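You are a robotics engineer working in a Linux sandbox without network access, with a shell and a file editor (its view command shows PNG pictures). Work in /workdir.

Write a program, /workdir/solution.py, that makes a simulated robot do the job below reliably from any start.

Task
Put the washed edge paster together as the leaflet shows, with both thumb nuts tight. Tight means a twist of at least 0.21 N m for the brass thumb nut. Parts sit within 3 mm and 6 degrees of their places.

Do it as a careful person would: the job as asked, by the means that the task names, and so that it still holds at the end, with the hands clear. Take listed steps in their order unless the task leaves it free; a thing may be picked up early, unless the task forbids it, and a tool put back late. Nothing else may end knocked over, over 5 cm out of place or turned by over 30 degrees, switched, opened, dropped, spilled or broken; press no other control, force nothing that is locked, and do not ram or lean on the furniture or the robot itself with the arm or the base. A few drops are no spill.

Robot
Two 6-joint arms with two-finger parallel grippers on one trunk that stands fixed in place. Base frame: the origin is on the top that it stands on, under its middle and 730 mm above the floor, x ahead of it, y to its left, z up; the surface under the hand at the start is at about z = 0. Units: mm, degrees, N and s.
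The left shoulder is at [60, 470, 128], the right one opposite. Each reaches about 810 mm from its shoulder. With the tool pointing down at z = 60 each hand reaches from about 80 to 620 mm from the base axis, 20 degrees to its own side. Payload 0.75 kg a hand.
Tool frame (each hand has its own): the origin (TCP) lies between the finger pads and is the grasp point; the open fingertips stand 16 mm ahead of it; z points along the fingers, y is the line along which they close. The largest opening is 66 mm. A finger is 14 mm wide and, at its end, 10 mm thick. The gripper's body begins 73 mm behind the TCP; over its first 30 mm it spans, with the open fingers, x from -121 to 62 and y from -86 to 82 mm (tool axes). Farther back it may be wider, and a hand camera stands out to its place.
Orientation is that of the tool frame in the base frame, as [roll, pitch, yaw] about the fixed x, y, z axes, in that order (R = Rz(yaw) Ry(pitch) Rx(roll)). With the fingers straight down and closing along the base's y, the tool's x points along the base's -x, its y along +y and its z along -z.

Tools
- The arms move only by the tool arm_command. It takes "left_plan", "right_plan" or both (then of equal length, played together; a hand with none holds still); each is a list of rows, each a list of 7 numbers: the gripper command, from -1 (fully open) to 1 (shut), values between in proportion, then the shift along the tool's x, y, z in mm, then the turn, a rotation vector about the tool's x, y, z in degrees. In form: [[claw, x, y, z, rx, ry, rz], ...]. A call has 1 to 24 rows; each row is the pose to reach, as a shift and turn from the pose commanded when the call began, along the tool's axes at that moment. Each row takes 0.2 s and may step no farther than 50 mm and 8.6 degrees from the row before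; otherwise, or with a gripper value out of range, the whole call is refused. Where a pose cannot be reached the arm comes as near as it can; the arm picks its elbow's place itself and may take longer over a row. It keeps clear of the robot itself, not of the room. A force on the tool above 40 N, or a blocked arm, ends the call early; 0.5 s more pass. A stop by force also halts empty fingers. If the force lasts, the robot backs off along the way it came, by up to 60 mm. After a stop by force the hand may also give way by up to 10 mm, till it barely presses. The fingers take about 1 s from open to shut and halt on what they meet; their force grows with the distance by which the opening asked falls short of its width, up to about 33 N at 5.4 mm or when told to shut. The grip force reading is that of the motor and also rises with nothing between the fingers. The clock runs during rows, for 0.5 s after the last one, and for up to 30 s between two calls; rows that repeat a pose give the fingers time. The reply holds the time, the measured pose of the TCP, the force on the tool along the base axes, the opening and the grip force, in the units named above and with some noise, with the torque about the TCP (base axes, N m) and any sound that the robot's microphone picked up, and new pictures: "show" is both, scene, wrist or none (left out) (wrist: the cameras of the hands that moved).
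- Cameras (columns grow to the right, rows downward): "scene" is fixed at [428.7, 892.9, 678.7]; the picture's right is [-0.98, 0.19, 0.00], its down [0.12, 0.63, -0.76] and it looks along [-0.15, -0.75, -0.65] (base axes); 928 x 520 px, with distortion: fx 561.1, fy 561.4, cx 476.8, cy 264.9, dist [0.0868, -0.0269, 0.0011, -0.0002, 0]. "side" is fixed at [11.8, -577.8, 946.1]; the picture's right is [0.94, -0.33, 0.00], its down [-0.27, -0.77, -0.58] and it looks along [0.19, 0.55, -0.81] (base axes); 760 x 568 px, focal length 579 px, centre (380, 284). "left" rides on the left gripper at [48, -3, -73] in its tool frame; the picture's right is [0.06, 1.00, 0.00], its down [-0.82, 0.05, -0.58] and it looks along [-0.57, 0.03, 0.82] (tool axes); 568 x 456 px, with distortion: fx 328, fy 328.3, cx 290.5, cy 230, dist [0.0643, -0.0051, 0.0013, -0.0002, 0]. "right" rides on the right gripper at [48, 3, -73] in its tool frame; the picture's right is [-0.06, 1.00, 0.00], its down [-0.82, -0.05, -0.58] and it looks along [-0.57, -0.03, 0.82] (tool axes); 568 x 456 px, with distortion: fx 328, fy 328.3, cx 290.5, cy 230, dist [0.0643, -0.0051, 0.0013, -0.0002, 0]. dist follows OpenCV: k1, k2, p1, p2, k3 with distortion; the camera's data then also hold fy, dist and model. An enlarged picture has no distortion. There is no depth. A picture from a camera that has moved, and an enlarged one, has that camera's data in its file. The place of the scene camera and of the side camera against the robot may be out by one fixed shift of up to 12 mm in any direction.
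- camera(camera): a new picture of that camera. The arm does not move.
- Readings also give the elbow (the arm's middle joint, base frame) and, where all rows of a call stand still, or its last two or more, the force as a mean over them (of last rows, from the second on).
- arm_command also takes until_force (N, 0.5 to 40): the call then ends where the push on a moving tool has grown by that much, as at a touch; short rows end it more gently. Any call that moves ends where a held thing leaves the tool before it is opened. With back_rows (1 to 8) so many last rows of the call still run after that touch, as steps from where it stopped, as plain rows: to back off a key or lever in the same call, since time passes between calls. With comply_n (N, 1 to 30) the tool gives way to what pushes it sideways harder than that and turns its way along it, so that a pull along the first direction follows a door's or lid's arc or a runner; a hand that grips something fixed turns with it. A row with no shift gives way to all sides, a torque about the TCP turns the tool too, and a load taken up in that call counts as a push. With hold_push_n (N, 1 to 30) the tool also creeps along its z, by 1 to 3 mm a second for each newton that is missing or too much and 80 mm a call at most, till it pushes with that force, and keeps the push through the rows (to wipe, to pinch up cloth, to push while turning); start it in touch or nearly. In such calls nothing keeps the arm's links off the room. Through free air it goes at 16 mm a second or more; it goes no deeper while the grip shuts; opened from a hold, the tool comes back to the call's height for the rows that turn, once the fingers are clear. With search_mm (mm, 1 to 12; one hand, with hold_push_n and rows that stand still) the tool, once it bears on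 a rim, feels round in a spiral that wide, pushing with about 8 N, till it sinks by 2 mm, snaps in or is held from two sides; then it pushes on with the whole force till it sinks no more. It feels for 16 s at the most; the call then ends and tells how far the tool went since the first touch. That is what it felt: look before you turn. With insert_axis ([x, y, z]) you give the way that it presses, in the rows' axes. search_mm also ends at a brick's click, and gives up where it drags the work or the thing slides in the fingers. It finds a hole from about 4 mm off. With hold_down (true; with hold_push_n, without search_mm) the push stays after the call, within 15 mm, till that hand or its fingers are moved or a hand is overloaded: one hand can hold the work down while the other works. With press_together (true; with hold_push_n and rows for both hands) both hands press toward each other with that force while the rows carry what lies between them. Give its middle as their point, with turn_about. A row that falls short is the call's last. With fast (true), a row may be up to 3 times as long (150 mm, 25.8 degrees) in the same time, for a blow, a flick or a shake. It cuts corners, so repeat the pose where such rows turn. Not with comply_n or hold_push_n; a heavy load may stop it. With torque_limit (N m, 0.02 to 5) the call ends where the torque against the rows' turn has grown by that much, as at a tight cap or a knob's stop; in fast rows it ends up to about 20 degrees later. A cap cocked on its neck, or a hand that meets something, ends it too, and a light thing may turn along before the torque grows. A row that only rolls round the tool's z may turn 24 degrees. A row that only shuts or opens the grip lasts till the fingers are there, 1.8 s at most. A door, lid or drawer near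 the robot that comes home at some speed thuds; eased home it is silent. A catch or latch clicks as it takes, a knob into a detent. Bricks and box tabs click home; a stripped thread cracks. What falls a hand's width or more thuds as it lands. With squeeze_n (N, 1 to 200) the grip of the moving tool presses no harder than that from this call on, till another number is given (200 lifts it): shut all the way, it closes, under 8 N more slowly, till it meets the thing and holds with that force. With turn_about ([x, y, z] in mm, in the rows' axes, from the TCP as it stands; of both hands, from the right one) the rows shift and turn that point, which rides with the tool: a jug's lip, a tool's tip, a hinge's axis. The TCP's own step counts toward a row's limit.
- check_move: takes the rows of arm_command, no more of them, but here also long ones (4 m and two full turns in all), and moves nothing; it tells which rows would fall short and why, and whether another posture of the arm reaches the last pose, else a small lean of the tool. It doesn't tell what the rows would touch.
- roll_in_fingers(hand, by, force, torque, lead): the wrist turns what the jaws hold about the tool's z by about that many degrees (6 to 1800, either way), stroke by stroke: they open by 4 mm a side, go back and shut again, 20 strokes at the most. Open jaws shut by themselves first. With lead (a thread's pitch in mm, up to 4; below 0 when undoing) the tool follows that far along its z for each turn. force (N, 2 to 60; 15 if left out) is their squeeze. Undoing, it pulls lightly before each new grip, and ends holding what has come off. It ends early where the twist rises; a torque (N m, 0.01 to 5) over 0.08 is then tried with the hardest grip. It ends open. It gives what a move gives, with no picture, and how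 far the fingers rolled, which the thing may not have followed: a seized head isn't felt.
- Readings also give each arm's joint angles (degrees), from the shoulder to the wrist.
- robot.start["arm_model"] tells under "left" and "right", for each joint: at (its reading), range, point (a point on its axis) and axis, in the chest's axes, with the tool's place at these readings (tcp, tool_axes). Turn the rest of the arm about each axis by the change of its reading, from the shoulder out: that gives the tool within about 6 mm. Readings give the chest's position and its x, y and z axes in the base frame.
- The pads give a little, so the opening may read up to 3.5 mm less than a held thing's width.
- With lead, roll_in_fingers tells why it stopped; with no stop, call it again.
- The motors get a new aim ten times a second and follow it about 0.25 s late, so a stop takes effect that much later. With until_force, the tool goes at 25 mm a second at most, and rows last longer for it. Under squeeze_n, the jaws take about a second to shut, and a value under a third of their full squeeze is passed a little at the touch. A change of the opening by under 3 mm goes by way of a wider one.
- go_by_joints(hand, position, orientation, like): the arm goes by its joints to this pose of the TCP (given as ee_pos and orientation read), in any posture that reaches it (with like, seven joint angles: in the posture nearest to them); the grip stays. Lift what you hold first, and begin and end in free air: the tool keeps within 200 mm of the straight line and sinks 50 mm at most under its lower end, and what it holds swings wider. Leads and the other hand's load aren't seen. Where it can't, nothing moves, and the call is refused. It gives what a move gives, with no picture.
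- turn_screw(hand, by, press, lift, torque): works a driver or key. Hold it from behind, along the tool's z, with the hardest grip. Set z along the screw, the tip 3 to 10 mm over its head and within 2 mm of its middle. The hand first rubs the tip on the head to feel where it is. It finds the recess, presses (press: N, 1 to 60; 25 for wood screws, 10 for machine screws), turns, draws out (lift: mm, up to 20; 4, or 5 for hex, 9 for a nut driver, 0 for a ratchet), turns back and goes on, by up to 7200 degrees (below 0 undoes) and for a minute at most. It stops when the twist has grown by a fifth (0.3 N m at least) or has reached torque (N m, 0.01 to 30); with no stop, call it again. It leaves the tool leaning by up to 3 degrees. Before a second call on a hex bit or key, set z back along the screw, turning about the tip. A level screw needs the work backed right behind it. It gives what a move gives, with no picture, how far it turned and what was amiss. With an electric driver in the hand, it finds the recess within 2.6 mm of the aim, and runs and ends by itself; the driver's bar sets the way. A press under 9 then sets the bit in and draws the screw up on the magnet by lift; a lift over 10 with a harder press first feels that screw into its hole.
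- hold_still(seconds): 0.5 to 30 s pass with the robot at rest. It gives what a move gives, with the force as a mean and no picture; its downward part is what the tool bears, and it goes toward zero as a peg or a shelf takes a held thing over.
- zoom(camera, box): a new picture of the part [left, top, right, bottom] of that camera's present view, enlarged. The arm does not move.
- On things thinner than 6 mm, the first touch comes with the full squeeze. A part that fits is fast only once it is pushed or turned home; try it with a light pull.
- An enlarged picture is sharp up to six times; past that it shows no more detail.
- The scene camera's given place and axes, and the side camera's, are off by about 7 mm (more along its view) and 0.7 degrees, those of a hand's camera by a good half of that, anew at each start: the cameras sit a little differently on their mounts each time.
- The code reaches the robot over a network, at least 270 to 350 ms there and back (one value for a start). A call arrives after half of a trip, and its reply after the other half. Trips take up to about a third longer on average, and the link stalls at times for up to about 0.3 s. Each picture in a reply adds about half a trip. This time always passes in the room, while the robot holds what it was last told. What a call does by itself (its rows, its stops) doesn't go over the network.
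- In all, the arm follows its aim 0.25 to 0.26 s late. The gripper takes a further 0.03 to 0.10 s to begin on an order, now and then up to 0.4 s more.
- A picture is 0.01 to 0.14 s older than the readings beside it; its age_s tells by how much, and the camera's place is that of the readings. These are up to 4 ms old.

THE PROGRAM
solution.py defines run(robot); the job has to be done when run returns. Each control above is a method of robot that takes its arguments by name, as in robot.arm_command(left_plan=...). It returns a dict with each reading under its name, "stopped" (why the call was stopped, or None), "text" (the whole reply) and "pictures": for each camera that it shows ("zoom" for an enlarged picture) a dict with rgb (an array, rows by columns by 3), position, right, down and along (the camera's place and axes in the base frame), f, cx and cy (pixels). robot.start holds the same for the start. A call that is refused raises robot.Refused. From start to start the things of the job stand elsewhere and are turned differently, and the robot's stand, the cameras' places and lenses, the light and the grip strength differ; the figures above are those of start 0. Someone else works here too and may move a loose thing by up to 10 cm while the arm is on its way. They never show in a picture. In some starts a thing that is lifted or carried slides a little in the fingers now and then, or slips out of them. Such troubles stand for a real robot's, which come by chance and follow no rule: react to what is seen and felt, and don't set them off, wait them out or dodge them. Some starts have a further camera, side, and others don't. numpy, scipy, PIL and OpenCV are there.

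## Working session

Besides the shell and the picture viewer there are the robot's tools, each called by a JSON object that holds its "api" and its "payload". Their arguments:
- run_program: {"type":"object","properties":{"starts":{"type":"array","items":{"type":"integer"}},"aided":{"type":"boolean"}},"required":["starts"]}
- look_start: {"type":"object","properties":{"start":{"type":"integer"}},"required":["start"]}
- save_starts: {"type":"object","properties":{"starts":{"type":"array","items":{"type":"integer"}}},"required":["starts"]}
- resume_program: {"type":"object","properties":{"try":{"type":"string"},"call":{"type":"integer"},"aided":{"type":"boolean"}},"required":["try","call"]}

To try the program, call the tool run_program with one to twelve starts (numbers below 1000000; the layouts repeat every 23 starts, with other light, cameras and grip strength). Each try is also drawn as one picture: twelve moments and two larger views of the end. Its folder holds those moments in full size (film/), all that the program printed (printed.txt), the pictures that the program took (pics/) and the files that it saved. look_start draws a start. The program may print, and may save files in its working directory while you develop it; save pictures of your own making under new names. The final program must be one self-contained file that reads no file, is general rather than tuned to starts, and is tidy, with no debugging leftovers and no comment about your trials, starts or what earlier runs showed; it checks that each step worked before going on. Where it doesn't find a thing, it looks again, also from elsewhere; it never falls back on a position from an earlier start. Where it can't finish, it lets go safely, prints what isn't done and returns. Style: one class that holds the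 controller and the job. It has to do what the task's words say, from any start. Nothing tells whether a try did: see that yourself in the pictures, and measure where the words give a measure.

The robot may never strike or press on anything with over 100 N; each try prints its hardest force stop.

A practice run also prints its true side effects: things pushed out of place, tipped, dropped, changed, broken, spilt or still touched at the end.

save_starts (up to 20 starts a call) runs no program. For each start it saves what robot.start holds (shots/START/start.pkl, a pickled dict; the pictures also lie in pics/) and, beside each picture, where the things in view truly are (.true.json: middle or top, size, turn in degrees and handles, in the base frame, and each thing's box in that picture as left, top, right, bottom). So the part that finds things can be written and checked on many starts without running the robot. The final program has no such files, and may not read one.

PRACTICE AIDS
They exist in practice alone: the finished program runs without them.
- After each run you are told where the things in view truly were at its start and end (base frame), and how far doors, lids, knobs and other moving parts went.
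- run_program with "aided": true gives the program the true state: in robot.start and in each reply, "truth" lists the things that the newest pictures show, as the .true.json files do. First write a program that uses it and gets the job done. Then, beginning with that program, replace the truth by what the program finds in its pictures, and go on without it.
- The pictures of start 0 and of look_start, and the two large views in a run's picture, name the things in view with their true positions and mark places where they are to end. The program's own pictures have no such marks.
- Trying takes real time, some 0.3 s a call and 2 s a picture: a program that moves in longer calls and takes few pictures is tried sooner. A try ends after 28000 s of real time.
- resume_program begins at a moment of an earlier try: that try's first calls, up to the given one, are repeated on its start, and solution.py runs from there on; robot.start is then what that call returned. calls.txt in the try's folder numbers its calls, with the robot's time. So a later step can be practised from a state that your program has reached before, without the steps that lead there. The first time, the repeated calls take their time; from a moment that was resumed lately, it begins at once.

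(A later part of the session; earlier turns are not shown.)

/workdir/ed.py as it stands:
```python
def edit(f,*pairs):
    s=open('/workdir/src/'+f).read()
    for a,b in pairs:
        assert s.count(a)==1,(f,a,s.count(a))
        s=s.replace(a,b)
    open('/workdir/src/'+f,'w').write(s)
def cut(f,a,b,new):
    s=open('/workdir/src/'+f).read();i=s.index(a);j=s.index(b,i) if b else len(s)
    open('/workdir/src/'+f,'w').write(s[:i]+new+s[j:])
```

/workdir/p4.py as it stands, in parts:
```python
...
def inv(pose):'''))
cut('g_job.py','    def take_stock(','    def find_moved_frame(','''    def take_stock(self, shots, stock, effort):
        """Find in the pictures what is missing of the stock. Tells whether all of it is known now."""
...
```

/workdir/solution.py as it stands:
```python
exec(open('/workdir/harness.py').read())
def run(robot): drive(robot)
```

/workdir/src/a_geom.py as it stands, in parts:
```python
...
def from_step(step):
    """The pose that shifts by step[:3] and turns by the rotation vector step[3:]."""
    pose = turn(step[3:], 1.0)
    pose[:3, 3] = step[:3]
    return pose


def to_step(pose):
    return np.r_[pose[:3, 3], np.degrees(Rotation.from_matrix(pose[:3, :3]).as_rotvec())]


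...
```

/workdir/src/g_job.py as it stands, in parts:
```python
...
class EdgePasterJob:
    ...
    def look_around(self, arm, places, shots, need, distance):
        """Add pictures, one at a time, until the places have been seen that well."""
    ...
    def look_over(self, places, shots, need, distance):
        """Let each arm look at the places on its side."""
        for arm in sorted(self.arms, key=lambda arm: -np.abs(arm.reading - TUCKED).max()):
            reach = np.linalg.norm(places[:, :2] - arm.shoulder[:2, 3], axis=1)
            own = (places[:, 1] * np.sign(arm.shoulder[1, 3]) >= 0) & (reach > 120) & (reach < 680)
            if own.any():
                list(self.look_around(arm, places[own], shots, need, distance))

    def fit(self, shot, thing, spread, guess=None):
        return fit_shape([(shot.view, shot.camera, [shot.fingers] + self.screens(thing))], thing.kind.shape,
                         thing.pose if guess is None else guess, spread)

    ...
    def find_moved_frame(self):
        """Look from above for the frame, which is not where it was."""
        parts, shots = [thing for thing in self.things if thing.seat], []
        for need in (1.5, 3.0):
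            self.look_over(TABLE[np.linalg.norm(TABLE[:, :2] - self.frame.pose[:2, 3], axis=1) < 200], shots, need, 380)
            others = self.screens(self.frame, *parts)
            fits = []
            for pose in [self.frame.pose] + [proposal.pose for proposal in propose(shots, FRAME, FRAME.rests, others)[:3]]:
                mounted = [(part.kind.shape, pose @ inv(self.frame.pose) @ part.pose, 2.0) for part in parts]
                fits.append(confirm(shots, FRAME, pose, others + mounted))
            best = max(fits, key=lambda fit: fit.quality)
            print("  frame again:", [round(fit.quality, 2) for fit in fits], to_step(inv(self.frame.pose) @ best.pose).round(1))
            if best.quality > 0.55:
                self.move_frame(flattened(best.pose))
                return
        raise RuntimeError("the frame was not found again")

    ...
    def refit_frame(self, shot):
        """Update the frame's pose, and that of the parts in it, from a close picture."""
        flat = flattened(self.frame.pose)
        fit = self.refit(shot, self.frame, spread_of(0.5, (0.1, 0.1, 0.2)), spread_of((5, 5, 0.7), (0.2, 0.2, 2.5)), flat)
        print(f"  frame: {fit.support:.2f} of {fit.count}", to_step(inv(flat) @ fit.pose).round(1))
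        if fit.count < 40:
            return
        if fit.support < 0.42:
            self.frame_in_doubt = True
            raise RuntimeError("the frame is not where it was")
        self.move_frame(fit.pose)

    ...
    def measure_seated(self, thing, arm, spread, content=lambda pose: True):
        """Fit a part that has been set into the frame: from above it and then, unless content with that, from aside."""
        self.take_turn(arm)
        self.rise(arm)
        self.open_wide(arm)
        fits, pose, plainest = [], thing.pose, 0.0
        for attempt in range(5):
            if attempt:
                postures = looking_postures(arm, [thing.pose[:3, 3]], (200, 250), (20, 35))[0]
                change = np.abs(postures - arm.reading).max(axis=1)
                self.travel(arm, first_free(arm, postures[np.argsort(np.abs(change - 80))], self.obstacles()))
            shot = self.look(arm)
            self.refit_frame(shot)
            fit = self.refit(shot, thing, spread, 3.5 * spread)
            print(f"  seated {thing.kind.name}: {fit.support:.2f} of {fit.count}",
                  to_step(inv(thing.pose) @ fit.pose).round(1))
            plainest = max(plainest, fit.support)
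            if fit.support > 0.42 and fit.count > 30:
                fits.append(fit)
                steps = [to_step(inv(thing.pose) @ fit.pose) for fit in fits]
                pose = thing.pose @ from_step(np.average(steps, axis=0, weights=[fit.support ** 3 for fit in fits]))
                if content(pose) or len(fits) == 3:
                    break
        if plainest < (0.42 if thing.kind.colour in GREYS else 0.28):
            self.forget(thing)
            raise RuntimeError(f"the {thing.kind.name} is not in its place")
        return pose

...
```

View /workdir/v/a.jpg

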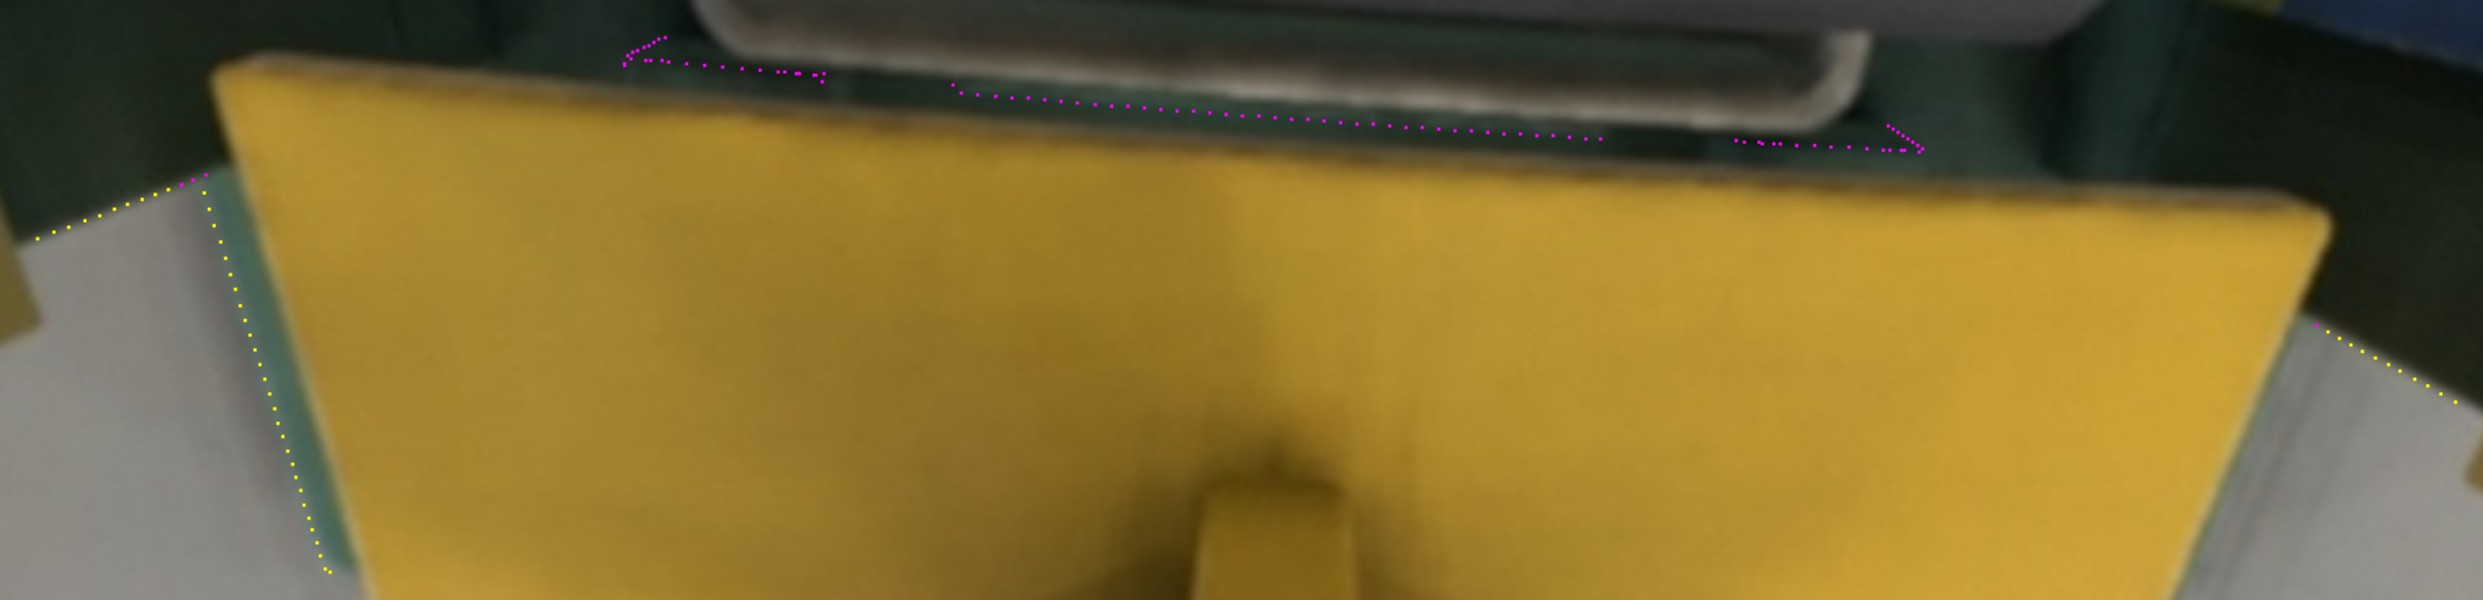

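```bash
cd /workdir; grep -n "outer_support" src/b_view.py; python3 - <<'E'
from ed import *
edit('g_job.py',('        if fit.support < 0.42:\n            self.frame_in_doubt','        if max(fit.support, fit.outer_support - 0.2) < 0.42:\n            self.frame_in_doubt'),
('''        """Look from above for the frame, which is not where it was."""
        parts, shots = [thing for thing in self.things if thing.seat], []
        for need in (1.5, 3.0):
            self.look_over(TABLE[np.linalg.norm(TABLE[:, :2] - self.frame.pose[:2, 3], axis=1) < 200], shots, need, 380)
''','''        """Look from above, with an empty hand, for the frame, which is not where it was."""
        parts, shots, place = [thing for thing in self.things if thing.seat], [], self.frame.pose[:2, 3]
        arm = min(self.arms, key=lambda arm: (bool(arm.load), np.linalg.norm(arm.shoulder[:2, 3] - place)))
        for need in (1.5, 3.0):
            list(self.look_around(arm, TABLE[np.linalg.norm(TABLE[:, :2] - place, axis=1) < 200], shots, need, 380))
'''),
('''                steps = [to_step(inv(thing.pose) @ fit.pose) for fit in fits]
                pose = thing.pose @ from_step(np.average(steps, axis=0, weights=[fit.support ** 3 for fit in fits]))
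                if content(pose) or len(fits) == 3:''','''                pose = thing.pose @ from_step(np.median(steps, axis=0))
                if content(pose) or len(steps) == 3:'''),
('                fits.append(fit)\n','                steps.append(to_step(inv(thing.pose) @ fit.pose))\n'),
('fits, pose, plainest = [], thing.pose, 0.0','steps, pose, plainest = [], thing.pose, 0.0'))
E
cat src/b_view.py; cat build.py
```

```text
219:    fit = Record(pose=guess, support=0.0, outer_support=0.0, rim_support=0.0, count=0, covariance=spread @ spread.T)
248:    return Record(pose=pose, support=found.mean(), outer_support=found[outer].mean() if outer.any() else 0.0,


# ---------------------------------------------------------------- pictures

def camera_pose(picture):
    pose = np.eye(4)
    u, _, vt = np.linalg.svd(np.c_[picture["right"], picture["down"], picture["along"]])
    pose[:3, :3], pose[:3, 3] = u @ vt, picture["position"]
    return pose


def make_view(picture, white=None):
    """A picture with its lens, as log brightness and two colour shares, white balanced on the grey table."""
    rgb = np.asarray(picture["rgb"], np.float32) + 6.0
    if white is None:
        sample = rgb[::4, ::4].reshape(-1, 3)
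        sample = sample[(sample.min(axis=1) > 65) & (sample.max(axis=1) < 1.35 * sample.min(axis=1))]
        white = np.median(sample / sample.mean(axis=1, keepdims=True), axis=0) if len(sample) > 50 else np.ones(3)
    rgb = cv2.GaussianBlur(rgb / np.float32(white), (0, 0), 0.7)
    red, green, blue = cv2.split(rgb)
    total = red + green + blue
    tone = cv2.merge([np.log(total / 3), 2.12 * (red - green) / total, 1.22 * (red + green - 2 * blue) / total])
    return Record(rgb=picture["rgb"], tone=tone, white=white, pose=camera_pose(picture), size=rgb.shape[1::-1],
                  focal=np.array([picture["f"], picture.get("fy", picture["f"])]), masks={},
                  centre=np.array([picture["cx"], picture["cy"]]) - 0.5,
                  dist=np.array(picture.get("dist", np.zeros(5)), float))


def project(view, points):
    """Pixels of points given in the camera's axes."""
    depth = np.maximum(points[..., 2], 1.0)
    x, y = points[..., 0] / depth, points[..., 1] / depth
    k1, k2, p1, p2, fx, fy, cx, cy = np.r_[view.dist[:4], view.focal, view.centre].tolist()
    square = np.minimum(x * x + y * y, 2.0)
    gain = 1 + square * (k1 + k2 * square) + 2 * p1 * y + 2 * p2 * x
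    return np.stack([(x * gain + p2 * square) * fx + cx, (y * gain + p1 * square) * fy + cy], axis=-1)


def in_picture(view, pixels, border=2):
    columns, rows = pixels[..., 0], pixels[..., 1]
    return (np.minimum(columns, rows) >= border) & (columns < view.size[0] - border) & (rows < view.size[1] - border)


HUES = {"green": (188, 22, 0.14), "blue": (246, 14, 0.28), "red": (33, 9, 0.28), "gold": (73, 8, 0.42),
        "wood": (57, 6, 0.28)}
GREYS = ("steel", "white", "black")


def colour_mask(view, colour):
    """How well, from 0 to 1, each pixel has the colour. Paper is what outshines the table."""
    if colour not in view.masks:
        view.masks = dict(list(view.masks.items())[-1:])
        a, b = view.tone[..., 1], view.tone[..., 2]
        strength = np.hypot(a, b)
        if colour in HUES:
            hue, width, least = HUES[colour]
            off = np.abs(wrap(np.degrees(np.arctan2(b, a)) - hue))
            mask = np.clip(2.0 - off / width, 0, 1) * np.clip(2 * strength / least - 1, 0, 1)
        else:
            mask = np.clip(2.5 - strength / 0.1, 0, 1)
        if colour == "paper":
            light = view.tone[..., 0]
            mask *= np.clip((light - np.percentile(light[light > light.mean() - 0.2], 30)) / 0.2 - 0.6, 0, 1)
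        view.masks[colour] = mask.astype(np.float32)
    return view.masks[colour]


def sample(image, pixels):
    pixels = pixels.astype(np.float32)
    return cv2.remap(image, pixels[..., 0], pixels[..., 1], cv2.INTER_LINEAR, borderMode=cv2.BORDER_REPLICATE)


def outline_mask(view, shape, pose):
    """The pixels that the shape covers when it has this pose in the camera's axes."""
    mask = np.zeros(view.size[::-1], np.uint8)
    for part in shape.solids:
        corners = carry(pose, part.corners)
        ahead, behind = corners[corners[:, 2] > 10], corners[corners[:, 2] <= 10, None]
        if len(ahead):
            cuts = behind + (ahead - behind) * (10 - behind[..., 2:]) / (ahead[:, 2:] - behind[..., 2:])
            pixels = project(view, np.vstack([ahead, cuts.reshape(-1, 3)]))
            cv2.fillConvexPoly(mask, cv2.convexHull((pixels * 8).round().astype(np.int32)), 1, shift=3)
    return mask


def visible_edges(view, shape, pose, screens=(), most=500, whole=False):
    """The edge points of a shape that this view shows (whole: also beyond its border). Poses are in its axes.

    screens lists (shape, pose, margin) of other things that may stand in the way."""
    edge, eye = shape.edge, inv(pose)[:3, 3]
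    sight = unit(edge.point - eye)
    face_a, face_b = -(edge.normal_a * sight).sum(axis=1), -(edge.normal_b * sight).sum(axis=1)
    contour = face_a * face_b < 0
    sharp = (edge.normal_a * edge.normal_b).sum(axis=1) < 0.8
    crease = (np.minimum(face_a, face_b) > 0.08) & (sharp | edge.rim) & (edge.colour != "black")
    side = np.cross(sight, edge.along)
    index = np.flatnonzero((contour | crease) & (np.linalg.norm(side, axis=1) > 0.25))
    if not whole:
        index = index[in_picture(view, project(view, carry(pose, edge.point[index])), 3)]
    index = index[:3 * most]
    middle = unit(edge.normal_a[index] + edge.normal_b[index])
    side = unit(side[index])
    side *= np.where((side * middle).sum(axis=1) < 0, -1, 1)[:, None]
    clear = ~hidden_by(shape, eye, edge.point[index] + 0.2 * middle - 0.3 * sight[index])
    points = edge.point[index] + edge.rounding[index, None] * (
        np.where(contour[index, None], side, middle) - np.sqrt(2) * middle)
    seen = carry(pose, points)
    clear &= seen[:, 2] > 20
    for other, other_pose, margin in screens:
        back = inv(other_pose)
        clear[clear] = ~hidden_by(other, back[:3, 3], carry(back, seen[clear]), margin)
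    keep = np.flatnonzero(clear)[:most]
    index, points, seen, side = index[keep], points[keep], seen[keep], side[keep]
    pixels = project(view, seen)
    tangent = unit(project(view, seen + 0.1 * edge.along[index] @ pose[:3, :3].T) - pixels)
    normal = np.c_[tangent[:, 1], -tangent[:, 0]]
    outward = project(view, seen + 0.1 * side @ pose[:3, :3].T) - pixels
    normal *= np.where((normal * outward).sum(axis=1) < 0, -1, 1)[:, None]
    outer = contour[index] & ~hidden_by(shape, eye, eye + 1.6 * (edge.point[index] + 1.5 * side - eye))
    return Record(index=index, point=points, pixel=pixels, normal=normal, contour=contour[index], outer=outer,
                  colour=edge.colour[index])


def slopes_of(view):
    weighted = cv2.multiply(view.tone, (1.0, 1.3, 1.3, 0.0))
    return [cv2.Scharr(weighted, -1, *order, scale=1 / 32) for order in ((1, 0), (0, 1))]


def edge_strength(view, edges, reach):
    """For each edge point, how much the picture looks like that edge at -reach .. reach pixels across it.

    Gives the slope of the plain brightness, which peaks right on an edge, and how good an edge would be there."""
    normal = edges.normal[:, None, :]
    tangent = normal[..., ::-1] * (1, -1)
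    line = edges.pixel[:, None, :] + np.arange(-reach, reach + 1)[None, :, None] * normal
    slope_x, slope_y = (sum(sample(s, line + k * tangent) for k in (-2, -1, 0, 1, 2)) / 5 for s in slopes_of(view))
    across = np.linalg.norm(slope_x * normal[..., :1] + slope_y * normal[..., 1:], axis=2)
    along = np.linalg.norm(slope_x * tangent[..., :1] + slope_y * tangent[..., 1:], axis=2)
    weight = np.clip(1.5 - 2.5 * along / (across + 1e-4), 0, 1) * in_picture(view, line)
    for colour in set(edges.colour):
        rows = edges.colour == colour
        mask = colour_mask(view, colour)
        inner, beyond = (sample(mask, line[rows] + k * normal[rows]) for k in (-2.5, 2.5))
        if colour in HUES:
            weight[rows] *= np.where(edges.outer[rows, None], inner * (1 - 0.85 * beyond), inner * beyond)
        else:
            weight[rows] *= 0.15 + 0.85 * inner
    return across * np.exp(sample(view.tone, line)[..., 0]), weight * across ** 2 / (across ** 2 + 0.02 ** 2)


def find_peaks(slope, merit, count=6):
    """The strongest few edges on each search line: where they are (pixels) and how good (0 to 1)."""
    before, here, after = slope[:, :-2], slope[:, 1:-1], slope[:, 2:]
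    good = np.where((here > before) & (here >= after), merit[:, 1:-1], 0)
    place = np.arange(here.shape[1]) - here.shape[1] // 2 + 0.5 * (after - before) / np.maximum(
        2 * here - before - after, 1e-6) * (good > 0)
    best = np.argsort(-good, axis=1)[:, :count]
    return np.take_along_axis(place, best, 1), np.take_along_axis(good, best, 1)


def edge_jacobian(view, edges, pose):
    """Pixels that each edge point moves across its edge for a step of the shape in its own axes."""
    seen = carry(pose, edges.point)
    scale = edges.normal * view.focal / seen[:, 2:]
    pull = np.c_[scale, -(scale * seen[:, :2]).sum(axis=1) / seen[:, 2]] @ pose[:3, :3]
    return np.c_[pull, np.radians(np.cross(edges.point, pull))]


def settle(jacobian, place, good, starts, offset, widths, worth):
    """From each start, climb to the nearest step that lays the edges on peaks. Steps are in units of the prior."""
    steps = starts
    for width in widths:
        miss = place[None] - (steps @ jacobian.T).astype(np.float32)[..., None]
        like = good[None] * np.exp(-0.5 * (miss / width) ** 2)
        total = like.sum(axis=2) + 0.15
        share = like.sum(axis=2) / total * worth / width ** 2
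        pull = (like * miss).sum(axis=2) / total * worth / width ** 2
        stiffness = np.einsum("sn,ni,nj->sij", share, jacobian, jacobian, optimize=True) + np.eye(len(offset))
        steps = steps + np.linalg.solve(stiffness, (pull @ jacobian - steps - offset)[..., None])[..., 0]
    score = worth * np.log(total / 0.15).sum(axis=1) - 0.5 * ((steps + offset) ** 2).sum(axis=1)
    return steps, score, stiffness, like.max(axis=2)


def best_starts(jacobian, place, good, offset, reach, rng, keep=10):
    """Search the whole prior, from coarse to fine, for the steps that lay most edges on peaks."""
    table = np.zeros((len(place), 2 * reach + 1), np.float32)
    np.maximum.at(table, (np.arange(len(place))[:, None], np.clip(place.round().astype(int) + reach, 0, 2 * reach)),
                  good)
    rows, size = np.arange(len(place)) * table.shape[1], len(offset)
    moves, directions = np.linalg.eigh(jacobian.T @ jacobian / len(place))
    moves = np.sqrt(np.maximum(moves, 1e-9))
    steps = np.vstack([np.zeros(size), 1.2 * rng.normal(size=(2500, size)) - offset])
    width = max(moves.max() / 5, 1.0)
    while True:
        field = gaussian_filter1d(maximum_filter1d(table, int(width) * 2 + 1, axis=1), 0.6 * width, axis=1)
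        columns = np.clip((steps @ jacobian.T).round().astype(int) + reach, 0, 2 * reach)
        score = field.ravel()[rows + columns].mean(axis=1) - 0.003 * ((steps + offset) ** 2).sum(axis=1)
        steps = steps[np.argsort(-score)[:60]]
        if width <= 1.0:
            break
        width = max(width / 1.7, 1.0)
        spread = np.minimum(1.3 * width / moves, 0.6)
        steps = np.vstack([steps, np.repeat(steps, 25, axis=0) + rng.normal(size=(1500, size)) * spread @ directions.T])
    chosen = [steps[0]]
    for step in steps[1:]:
        if len(chosen) < keep and min(np.linalg.norm((step - other) @ directions * moves) for other in chosen) > 1.0:
            chosen.append(step)
    return np.array(chosen)


def fit_shape(views, shape, guess, spread, search=True, most=400):
    """Lay a shape's edges on the pictures.

    views lists (view, the camera's pose, screens) in the axes of guess. spread (6 x k) is the square root of
    the guess's covariance, as steps in the shape's own axes. Gives the pose, its covariance and the share of
    the edges that were found: of all, of the outline, and of the rims of holes."""
    rng = np.random.default_rng(1)
    offset, pose = np.zeros(spread.shape[1]), guess
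    fit = Record(pose=guess, support=0.0, outer_support=0.0, rim_support=0.0, count=0, covariance=spread @ spread.T)
    for stage in ("wide", "near", "fine") if search else ("near", "fine"):
        seen = []
        for view, camera, screens in views:
            back = inv(camera)
            edges = visible_edges(view, shape, back @ pose, [(s, back @ p, m) for s, p, m in screens], most)
            if len(edges.index) >= 8:
                seen.append((view, edges, edge_jacobian(view, edges, back @ pose) @ spread))
        if not seen:
            return fit
        jacobian = np.vstack([item[2] for item in seen])
        doubt = np.percentile(np.linalg.norm(jacobian, axis=1), 90)
        reach = int(np.clip({"wide": 3 * doubt + 4, "near": min(doubt + 4, 9), "fine": 4}[stage], 4, 110))
        peaks = [find_peaks(*edge_strength(view, edges, reach + 1), count=min(reach // 2 + 1, 12))
                 for view, edges, _ in seen]
        place, good = (np.vstack(column).astype(np.float32) for column in zip(*peaks))
        worth = min(1.0, 60.0 / len(place))
        if stage == "fine":
            starts, widths = np.zeros((1, len(offset))), (1.2, 1.0, 0.8, 0.8, 0.8, 0.8)
        else:
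            narrow = 1.0 if stage == "wide" else min(1.0, 3.0 / doubt)
            starts = narrow * best_starts(jacobian * narrow, place, good, offset * narrow, reach, rng)
            widths = (2.0, 1.5, 1.2, 1.0, 1.0)
        steps, score, stiffness, found = settle(jacobian, place, good, starts, offset, widths, worth)
        best = np.argmax(score)
        offset, pose = offset + steps[best], pose @ from_step(spread @ steps[best])
    outer = np.concatenate([edges.outer for _, edges, _ in seen])
    found = np.minimum(found[best] / 0.4, 1.0)
    rim = np.concatenate([shape.edge.rim[edges.index] for _, edges, _ in seen])
    return Record(pose=pose, support=found.mean(), outer_support=found[outer].mean() if outer.any() else 0.0,
                  rim_support=(found[rim].sum() + 6) / (rim.sum() + 10), count=len(found),
                  covariance=spread @ np.linalg.inv(stiffness[best]) @ spread.T)


def spread_of(millimetres, degrees, axes=np.eye(4)):
    """A spread (6 x 6) for shifts along and turns about the given axes, which are a pose in the shape's own."""
    spread = np.zeros((6, 6))
    spread[:3, :3] = spread[3:, 3:] = axes[:3, :3]
    spread[:3, 3:] = np.radians(np.cross(axes[:3, 3], axes[:3, :3].T).T)
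    return spread * np.r_[np.broadcast_to(millimetres, 3), np.broadcast_to(degrees, 3)]


def root_of(covariance):
    sizes, directions = np.linalg.eigh(covariance)
    return directions * np.sqrt(np.maximum(sizes, 1e-9))
import ast,glob,sys
src=''.join(open(f).read() for f in sorted(glob.glob('/workdir/src/*.py')))
lines=src.split('\n');drop=set()
KEEP=('print(f"Trouble','print("Not done','print("The ','print(f"The ','print(refusal')
for node in ast.walk(ast.parse(src)):
    if isinstance(node,ast.Expr) and isinstance(node.value,ast.Call) and getattr(node.value.func,'id','')=='print':
        if not lines[node.lineno-1].strip().startswith(KEEP): drop|=set(range(node.lineno-1,node.end_lineno))
for node in ast.walk(ast.parse(src)):
    if isinstance(node,ast.If) and not node.orelse and all(b.lineno-1 in drop for b in node.body): drop|=set(range(node.lineno-1,node.end_lineno))
out='\n'.join(l for i,l in enumerate(lines) if i not in drop)
compile(out,'solution.py','exec')
open(sys.argv[1] if len(sys.argv)>1 else '/workdir/solution.py','w').write(out)
print(len(out.split('\n')),'lines;',len(drop),'dropped; long:',sum(len(l)>120 for l in out.split('\n')))
```

```bash
cd /workdir; cat src/c_models.py
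```

```text
# ---------------------------------------------------------------- the edge paster and what stands around it

def frame_shape():
    """Origin under the middle of the base plate; x to the right and y to the rear, seen from the label."""
    parts = [block((-105, 105), (-80, 80), (0, 14), "green", 3.0)]

    def wall(xs, ys, top, rounding=0.4):
        parts.append(block(xs, ys, (13.99, top), "green", rounding))

    for side in (-1, 1):
        def across(*values):
            return [side * value for value in values]

        wall(across(71.85, 84.15), (19.9, 41.7), 93, 1.0)
        wall(across(71.85, 84.15), (-25.7, -3.9), 93, 1.0)
        wall(across(71.85, 84.15), (-25.7, 41.7), 34, 1.0)
        parts.append(peg(78 * side, 31, [(92.99, 4), (117.8, 4), (119, 3)], "steel"))
        parts.append(peg(78 * side, -15, [(92.99, 3), (99.8, 3), (101.8, 2)], "steel"))
        wall(across(46.6, 50.6), (-10, 26), 22)
        wall((-30, 30), np.add(8, across(28.1, 32)), 22)
        wall(across(40.6, 45.6), (42.2, 67.6), 26)
        for xs, ys in (((40.5, 44.5), (-73.4, -22.7)), ((53.6, 57.6), (-73.4, -22.7)),
                       ((40.5, 57.6), (-73.4, -69.6)), ((40.5, 57.6), (-26.6, -22.7))):
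            wall(across(*xs), ys, 26)
    wall((-45.6, 45.6), (62.6, 67.6), 26)
    wall((-30, 30), (39.9, 43.4), 22)
    return make_shape(parts, spacing=1.5)


def bearing_shape(colour, floor, height):
    parts = [block((-13, 13), (-11.1, 11.1), (0, floor), colour)]
    for side in (-1, 1):
        cheek = [(5.5, floor - 0.01), (11.1, floor - 0.01), (11.1, height), (7.2, height), (5.5, height - 1.7)]
        parts.append(solid([(x, side * y, z) for x in (-13, 13) for y, z in cheek], colour))
        flange = [(8.3, 0), (13, 0), (13, height), (6.8, height), (6.8, 3)]
        parts += [solid([(end * x, side * y, z) for y in (11.09, 16) for x, z in flange], colour) for end in (-1, 1)]
    return make_shape(parts, spacing=0.5)


def roller_shape(radius, knob):
    parts = [drum([(-94, 5), (101 if knob else 94, 5)], "steel", 16),
             drum([(-64, 6.5), (-62, 8), (62, 8), (64, 6.5)], "steel"),
             drum([(-38, radius - 0.7), (-37.3, radius), (37.3, radius), (38, radius - 0.7)], "steel", 36)]
    if knob:
        parts.append(drum([(100, 24.6), (101.3, 25.9), (112.7, 25.9), (114, 24.6)], "red", 36))
    return make_shape(parts)


def rounded_outline(half_x, half_y, radius, z):
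    corner = circle(radius, 16)
    return np.array([(sx * (half_x - radius) + corner[k % 16, 0], sy * (half_y - radius) + corner[k % 16, 1], z)
                     for first, (sx, sy) in enumerate(((1, 1), (-1, 1), (-1, -1), (1, -1)))
                     for k in range(4 * first, 4 * first + 5)])


def trough_shape():
    return make_shape([solid(np.vstack([rounded_outline(46, 27.5, 2.5, z) for z in (0, 26)]), "white", 0.6)])


def keeper_shape():
    holes = [(np.c_[circle(4.6, 24) + (0, y), np.full(24, z)], "steel") for y in (-23, 23) for z in (0, 12)]
    return make_shape([block((-11, 11), (-36, 36), (0, 12), "steel", 0.3)], holes, 0.7)


def nut_shape():
    parts = [peg(0, 0, [(5.5, 13.75), (17, 13.75)], "gold", 24), peg(0, 0, [(0, 8.5), (5.51, 8.5)], "gold", 24)]
    return make_shape(parts, [(np.c_[circle(4.25, 24), np.full(24, z)], "gold") for z in (0, 17)], 0.5)


def wiper_shape():
    return make_shape([block((-40, 40), (0, 10), (0, 75), "red", 1.2), block((-40, 40), (0, 18), (0, 14), "red", 1.2),
                       block((-37, 37), (-17.5, 0.01), (35, 39), "red", 0.5)])


def feed_table_shape():
    legs = [block((45 * side, 53 * side), (-27, 15), (0, 56), "gold", 0.5) for side in (-1, 1)]
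    return make_shape([block((-53, 53), (-27, 27), (50, 56), "gold", 0.5),
                       block((-4, 4), (-27, 11), (50, 78), "gold", 0.5)] + legs)


def cradle_shape():
    parts = [block((-75, 75), (-62, 62), (0, 8.5), "wood", 0.3)]
    for xs in ((-57.5, -47.5), (47.5, 57.5)):
        parts.append(block(xs, (-59, 59), (8.49, 26), "wood"))
        parts += [block(xs, ys, (25.99, 36), "wood") for ys in ((-59, -46), (-27, -12), (12, 27), (46, 59))]
    return make_shape(parts, spacing=1.5)


def leaflet_shape():
    board = [(x, y, z) for x in (-210, 210) for y, z in ((-96.5, 3), (-93, 0), (46.5, 262), (43, 265))]
    stand = [(x, y, z) for x in (-204, 204) for y, z in ((-90, 0), (46, 255), (96, 0))]
    return make_shape([solid(board, "paper"), solid(stand)], spacing=3.0, coarse=15.0)


def open_tips_shape():
    """The outline of the wide open fingertips, exact as the hand's own camera sees it."""
    corners = ((8.5, 32.95, 16), (-1.4, 32.45, 16), (-1.4, 32.95, 16), (18.1, 52, -30), (-16.3, 36.3, -30))
    shape = make_shape([solid([(x, side * y, z) for x, y, z in corners], "black") for side in (-1, 1)], spacing=0.5)
    shape.edge = Record(**{name: rows[shape.edge.point[:, 2] > -29] for name, rows in vars(shape.edge).items()})
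    return shape


def finger_solids(opening, sections):
    """A solid for each finger; sections lists (z, the span in x, the span in y from the pad outward)."""
    return [solid([(x, side * (opening / 2 + y), z) for z, xs, ys in sections for x in xs for y in ys])
            for side in (-1, 1)]


@functools.lru_cache(maxsize=None)
def finger_shape(opening):
    """Both fingers as the hand's camera sees them, opened by a whole number of millimetres."""
    front = ((FINGERTIP, (-1.5, 8.5), (0, 1.2)), (-30, (-18, 18.1), (3.4, 19)), (-44, (-25, 21), (4.5, 23)))
    root = ((-44, (-25, 25.5), (5.5, 26.5)), (-59, (-27, 27), (6.5, 26.5)), (-74, (-22, 22), (7, 26.5)))
    return make_shape(finger_solids(opening, front) + finger_solids(opening, root))


@functools.lru_cache(maxsize=None)
def hand_shape(opening):
    rail = [(a * x, b * y, z) for x, y in ((22, 80), (31, 15)) for a in (-1, 1) for b in (-1, 1) for z in (-74, -108)]
    housing = ((-121, -102), (-100, -89), (-28, -103), (-28, -125), (-118, -138))
    camera = ((52, -68), (30, -76), (30, -86), (53, -92), (64, -81))
    finger = ((FINGERTIP, (-7, 8.5), (0, 10)), (-47, (-26, 27), (4.7, 26.5)), (-74, (-22, 22), (6.5, 26.5)))
    return make_shape(finger_solids(opening, finger) + [
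        solid(rail), solid([(x, y, z) for x, z in housing for y in (-23, 23)]),
        solid([(x, y, z) for x, z in camera for y in (-10, 10)]), block((-34, 34), (-42, 42), (-235, -108))],
        coarse=6.0)


def grasps_round(point, axis, width, bite=6.0, cost=0.0, across=2.5):
    """Grasps that close along the axis on the point, from every side; the fingertips pass it by bite."""
    side = np.roll(axis, 1)
    level = np.eye(4)
    level[:3] = np.c_[np.cross(axis, side), axis, side, point]
    return [(level @ turn(Y, angle) @ turn(Z, flip) @ shift(-across, 0, bite - FINGERTIP), width, cost)
            for angle in range(0, 360, 10) for flip in (0, 180)]


def resting_poses(shape, centre, twins):
    """The different ways in which a shape with this centre of mass can lie on the table, upright first."""
    planes, downs, rests = faces_and_edges(shape.corners)[0], [], []
    for plane in planes[np.argsort(planes[:, 2])]:
        down, height = plane[:3], plane[:3] @ centre + plane[3]
        stable = (planes[:, :3] @ (centre - height * down) + planes[:, 3]).max() < 1e-3
        if stable and height > -60 and all((twins[:, :3, :3] @ down @ other).max() < 0.985 for other in downs):
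            axis = np.cross(down, -Z) if abs(down[2]) < 0.9999 else X
            downs.append(down)
            rests.append(shift(z=-plane[3]) @ turn(unit(axis), np.degrees(np.arccos(np.clip(-down[2], -1, 1)))))
    return rests


def make_kind(name, shape, colour, centre=(0, 0, 0), grasps=(), twins=(np.eye(4),), round_about=None, mark=None,
              yaws=None, sure=0.42):
    """twins are the turns that lay the part onto itself; round_about is the axis of a round part; mark is a
    point amid its colour; sure is the quality from which a fit is believed."""
    kind = Record(name=name, shape=shape, colour=colour, twins=np.array(twins), round_about=round_about, yaws=yaws,
                  sure=sure, centre=np.array(centre, float), mark=np.array(mark or centre, float), rests=[np.eye(4)],
                  grasps=())
    if grasps:
        kind.grasps, kind.widths, kind.costs = (np.array(column) for column in zip(*grasps))
        kind.rests = resting_poses(shape, kind.centre, kind.twins)
    return kind


def make_thing(kind, pose, sought=False):
    """One thing on the table. seat is its place in the frame once it is there; done, that it was seen to sit right;
    sought, that its pose comes from a search for it alone."""
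    return Record(kind=kind, pose=pose, seat=None, done=False, tight=False, resets=0, sought=sought)


FINGERTIP, PAD_MIDDLE = 16.0, 2.5
HALF_TURNS = [np.eye(4), turn(Z, 180)]
ROLLS = [turn(X, angle) for angle in range(0, 360, 10)]

FRAME = make_kind("frame", frame_shape(), "green", (0, 0, 14))
CRADLE = make_kind("cradle", cradle_shape(), "wood", (0, 0, 9), twins=HALF_TURNS)
LEAFLET = make_kind("leaflet", leaflet_shape(), "paper", (0, -82, 30), yaws=(-110, -70))
TROUGH = make_kind(
    "trough", trough_shape(), "white", (0, 0, 10),
    grasps_round((0, 0, 20), Y, 55) + grasps_round((15, 0, 11), Y, 55, 5, 2.0)
    + grasps_round((0, 25, 13), Z, 26, 7, 3.0), HALF_TURNS, sure=0.6)
BRASS_BEARING = make_kind(
    "brass bearing", bearing_shape("gold", 12.5, 24), "gold", (0, 0, 11),
    grasps_round((0, 0, 9), X, 26, 5) + grasps_round((0, 10, 14), X, 26, 5, 4.0)
    + grasps_round((9, 0, 12), Y, 32, 5, 3.0), HALF_TURNS)
BLUE_BEARING = make_kind(
    "blue bearing", bearing_shape("blue", 22.5, 34), "blue", (0, 0, 15),
    grasps_round((0, 0, 19), X, 26, 5) + grasps_round((0, 10, 27), X, 26, 5, 1.0)
    + grasps_round((9, 0, 17), Y, 32, 5, 3.0), HALF_TURNS)
STEEL_ROLLER = make_kind(
    "steel roller", roller_shape(18, True), "red", (10, 0, 0),
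    grasps_round((10, 0, 0), Y, 36, 7.5) + grasps_round((28, 0, 0), Y, 36, 7.5, 2.0)
    + grasps_round((-12, 0, 0), Y, 36, 7.5, 3.0) + grasps_round((51, 0, 0), Y, 16, 7, 5.0), ROLLS, X, (107, 0, 0))
RUBBER_ROLLER = make_kind(
    "rubber roller", roller_shape(15, False), "steel", (0, 0, 0),
    grasps_round((0, 0, 0), Y, 30, 8) + grasps_round((28, 0, 0), Y, 30, 8, 2.0) + grasps_round((51, 0, 0), Y, 16, 7, 5.0),
    [half @ roll for half in HALF_TURNS for roll in ROLLS], X, sure=0.53)
KEEPER = make_kind(
    "keeper plate", keeper_shape(), "steel", (0, 0, 6),
    grasps_round((0, 0, 6), X, 22, 3) + grasps_round((0, 22, 8), X, 22, 3, 3.0) + grasps_round((2, 10, 6), Z, 12, 4, 3.0),
    HALF_TURNS + [shift(z=12) @ turn(axis, 180) for axis in (X, Y)], sure=0.62)
NUT = make_kind(
    "thumb nut", nut_shape(), "gold", (0, 0, 10),
    grasps_round((0, 0, 11), X, 27.5, 5, across=0.0) + grasps_round((0, 0, 7.5), X, 27.5, 3.5, 3.0, 0.0),
    [turn(Z, angle) for angle in range(0, 360, 15)], Z)
FEED_TABLE = make_kind(
    "feed table", feed_table_shape(), "gold", (0, -3, 43),
    grasps_round((0, -5, 66), X, 8, 7) + grasps_round((0, -18, 68), X, 8, 6, 2.0)
    + [grasp for side in (-1, 1) for grasp in grasps_round((49 * side, -12, 25), X, 8, 6, 3.0)
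       + grasps_round((35 * side, 0, 53), Y, 54, 6, 3.0)])
WIPER = make_kind(
    "wiper", wiper_shape(), "red", (0, 5, 34),
    grasps_round((0, 5, 64), Y, 10, 8) + [
        grasp for side in (-1, 1) for grasp in grasps_round((22 * side, 5, 64), Y, 10, 8, 2.0)
        + grasps_round((18 * side, -10, 37), Z, 4, 4, 3.0) + grasps_round((18 * side, 15.5, 7), Z, 14, 3, 3.0)
        + grasps_round((18 * side, 17.5, 7), Z, 14, 2, 5.0)])

# The leaflet's steps: the part, its places in the frame, and the height of its origin where it first meets the frame.
STEPS = [(TROUGH, [(0, 8, 14)], 22),
         (BRASS_BEARING, [(-78, 8, 34), (78, 8, 34)], 93),
         (STEEL_ROLLER, [(0, 8, 51.5)], 64),
         (BLUE_BEARING, [(-78, 8, 58), (78, 8, 58)], 93),
         (RUBBER_ROLLER, [(0, 8, 85.5)], 98),
         (KEEPER, [(-78, 8, 93), (78, 8, 93)], 119),
         (NUT, [(-78, 31, 112), (78, 31, 112)], 119),
         (FEED_TABLE, [(0, -42, 14)], 26),
         (WIPER, [(0, 44, 14)], 26)]
# Where a part does not go in, it is tried again at these offsets: across the fingers, and from finger to finger.
TRIALS = [[(0, 0), (1.2, 0), (-1.2, 0)], [(0, 0), (0.6, 0.9), (-0.6, -0.9)], [(2, 0), (-2, 0), (0, 0)],
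          [(-0.6, 0.9), (0.6, -0.9), (0, 0)]]
# A nut drops to its place above, and is screwed down from there onto the keeper plate.
KEEPER_TOP, THREAD_PITCH, TIGHT = 105.0, 1.5, 0.21
# How many there are of each kind, in the order in which they are best told apart.
STOCK = [(LEAFLET, 1), (CRADLE, 1), (FEED_TABLE, 1), (WIPER, 1), (STEEL_ROLLER, 1), (BLUE_BEARING, 2), (NUT, 2),
         (BRASS_BEARING, 2), (TROUGH, 1), (RUBBER_ROLLER, 1), (KEEPER, 2)]

PEDESTAL = make_shape([solid([(x, y, z) for x, y in circle(108, 16)[1::2] for z in (-128, -119)]),
                       peg(0, 0, [(-119, 72), (-45, 72)], sides=12), peg(0, 0, [(-45, 62), (35, 55)], sides=12),
                       block((-215, -60), (-55, 55), (-128, -60))], coarse=12.0)
UPPER_ARM = make_shape([block((-22, 22), (-22, 22), (30, 290)), block((-30, 85), (-48, 48), (270, 330))], coarse=12.0)
MAST = make_shape([peg(0, 0, [(0, 49), (58, 49)], sides=12), peg(0, 0, [(58, 35), (95, 35)], sides=12),
                   solid([(x + a, b, z) for x, z in ((-10, 95), (-145, 600)) for a, b in circle(28, 8)])], coarse=12.0)
# Where leaflets may stand. The hands never look from there, and keep out of it until the job's own has been found.
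BACK_OF_TABLE = make_shape(
    [solid([(x, y, z) for y in (-1000, 1000) for x, z in ((440, 0), (570, 275), (800, 275), (800, 0))])], coarse=25.0)
OPEN_TIPS = open_tips_shape()
```

```bash
cd /workdir; python3 build.py /tmp/sol.py; awk 'length>120{print FILENAME": "FNR": "$0}' /tmp/sol.py; python3 -m pyflakes /tmp/sol.py 2>&1 | head; grep -n "print(" /tmp/sol.py; head -5 /tmp/sol.py
```

```text
2458 lines; 25 dropped; long: 18
/tmp/sol.py: 642:     grasps_round((0, 0, 0), Y, 30, 8) + grasps_round((28, 0, 0), Y, 30, 8, 2.0) + grasps_round((51, 0, 0), Y, 16, 7, 5.0),
/tmp/sol.py: 646:     grasps_round((0, 0, 6), X, 22, 3) + grasps_round((0, 22, 8), X, 22, 3, 3.0) + grasps_round((2, 10, 6), Z, 12, 4, 3.0),
/tmp/sol.py: 1117:     costs = reach_costs(arm, tools, 30.0) + np.linalg.norm(poses[:, :2, 3] - held[:2, 3], axis=1) / 200 + 2 * tools[:, 2, 2]
/tmp/sol.py: 1335:     return [(Record(solids=[part for part in shape.solids if part.colour in colours]), pose) for shape, pose, _ in screens]
/tmp/sol.py: 1382:         sights, votes, voters = sum(np.r_[both, both[1:] > 0] for both in (blob_votes(clue, grid + height * Z) for clue in clues))
/tmp/sol.py: 1478:             found = seeds + [best_place(best_clues, kind, seed.pose @ turned_about(kind.mark, rng.normal(size=3), degrees),
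/tmp/sol.py: 1503:     spread = spread_of(size, 1.5 * degrees, shift(*kind.centre)) if askew else resting_spread(kind, pose, size, degrees, 8.0)
/tmp/sol.py: 1504:     fit = fit_shape([views[k] for k in np.argsort(worth)[::-1][:pictures_for(kind)]], kind.shape, pose, spread, most=250)
/tmp/sol.py: 1535:     missed = sum(other.kind is kind and np.linalg.norm(carry(other.pose, kind.centre) - centre) < 15 for other in mirages)
/tmp/sol.py: 1617:                 hand=arm.hand, position=tool[:3, 3].tolist(), like=np.insert(aim * JOINT_SIGNS[arm.hand], 2, 0).tolist(),
/tmp/sol.py: 1879:         rivals = [other for other in others if fit and gap_between(other.kind.shape, other.pose, kind.shape, fit.pose) < -4]
/tmp/sol.py: 1880:         if not rivals or any(confirm(shots, rival.kind, rival.pose, screens).quality > fit.quality - 0.03 for rival in rivals):
/tmp/sol.py: 1910:             for pose in [self.frame.pose] + [proposal.pose for proposal in propose(shots, FRAME, FRAME.rests, others)[:3]]:
/tmp/sol.py: 1928:         fit = self.refit(shot, self.frame, spread_of(0.5, (0.1, 0.1, 0.2)), spread_of((5, 5, 0.7), (0.2, 0.2, 2.5)), flat)
/tmp/sol.py: 2064:             if kind is TROUGH and abs(thing.pose[2, 2]) > 0.95 and looks_hollow(shot, thing.pose) != (thing.pose[2, 2] > 0):
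/tmp/sol.py: 2067:             if not np.isfinite(room_cost(arm, thing.pose @ kind.grasps[move.grasp], opening, self.obstacles(thing), 0.0)):
/tmp/sol.py: 2252:         thing.pose = self.measure_seated(thing, arm, spread_of((1, 1, 1.5), 1.5), functools.partial(self.sits_right, thing))
/tmp/sol.py: 2347:                 felt = self.roll(arm, strokes.last - arm.aim[5], 20 if foot > KEEPER_TOP + 2.5 else 8, torque_limit=0.14)
python3.13: No module named pyflakes
1620:            print(refusal)
2257:        print(f"The {kind.name} does not sit right.")
2431:                print(f"Trouble: {trouble}.")
2451:            print("Not done:", ", ".join(kind.name for kind, _, _ in steps))
2453:            print("The edge paster is put together, and both thumb nuts are tight.")
import functools
import itertools
from types import SimpleNamespace as Record

import cv2
```

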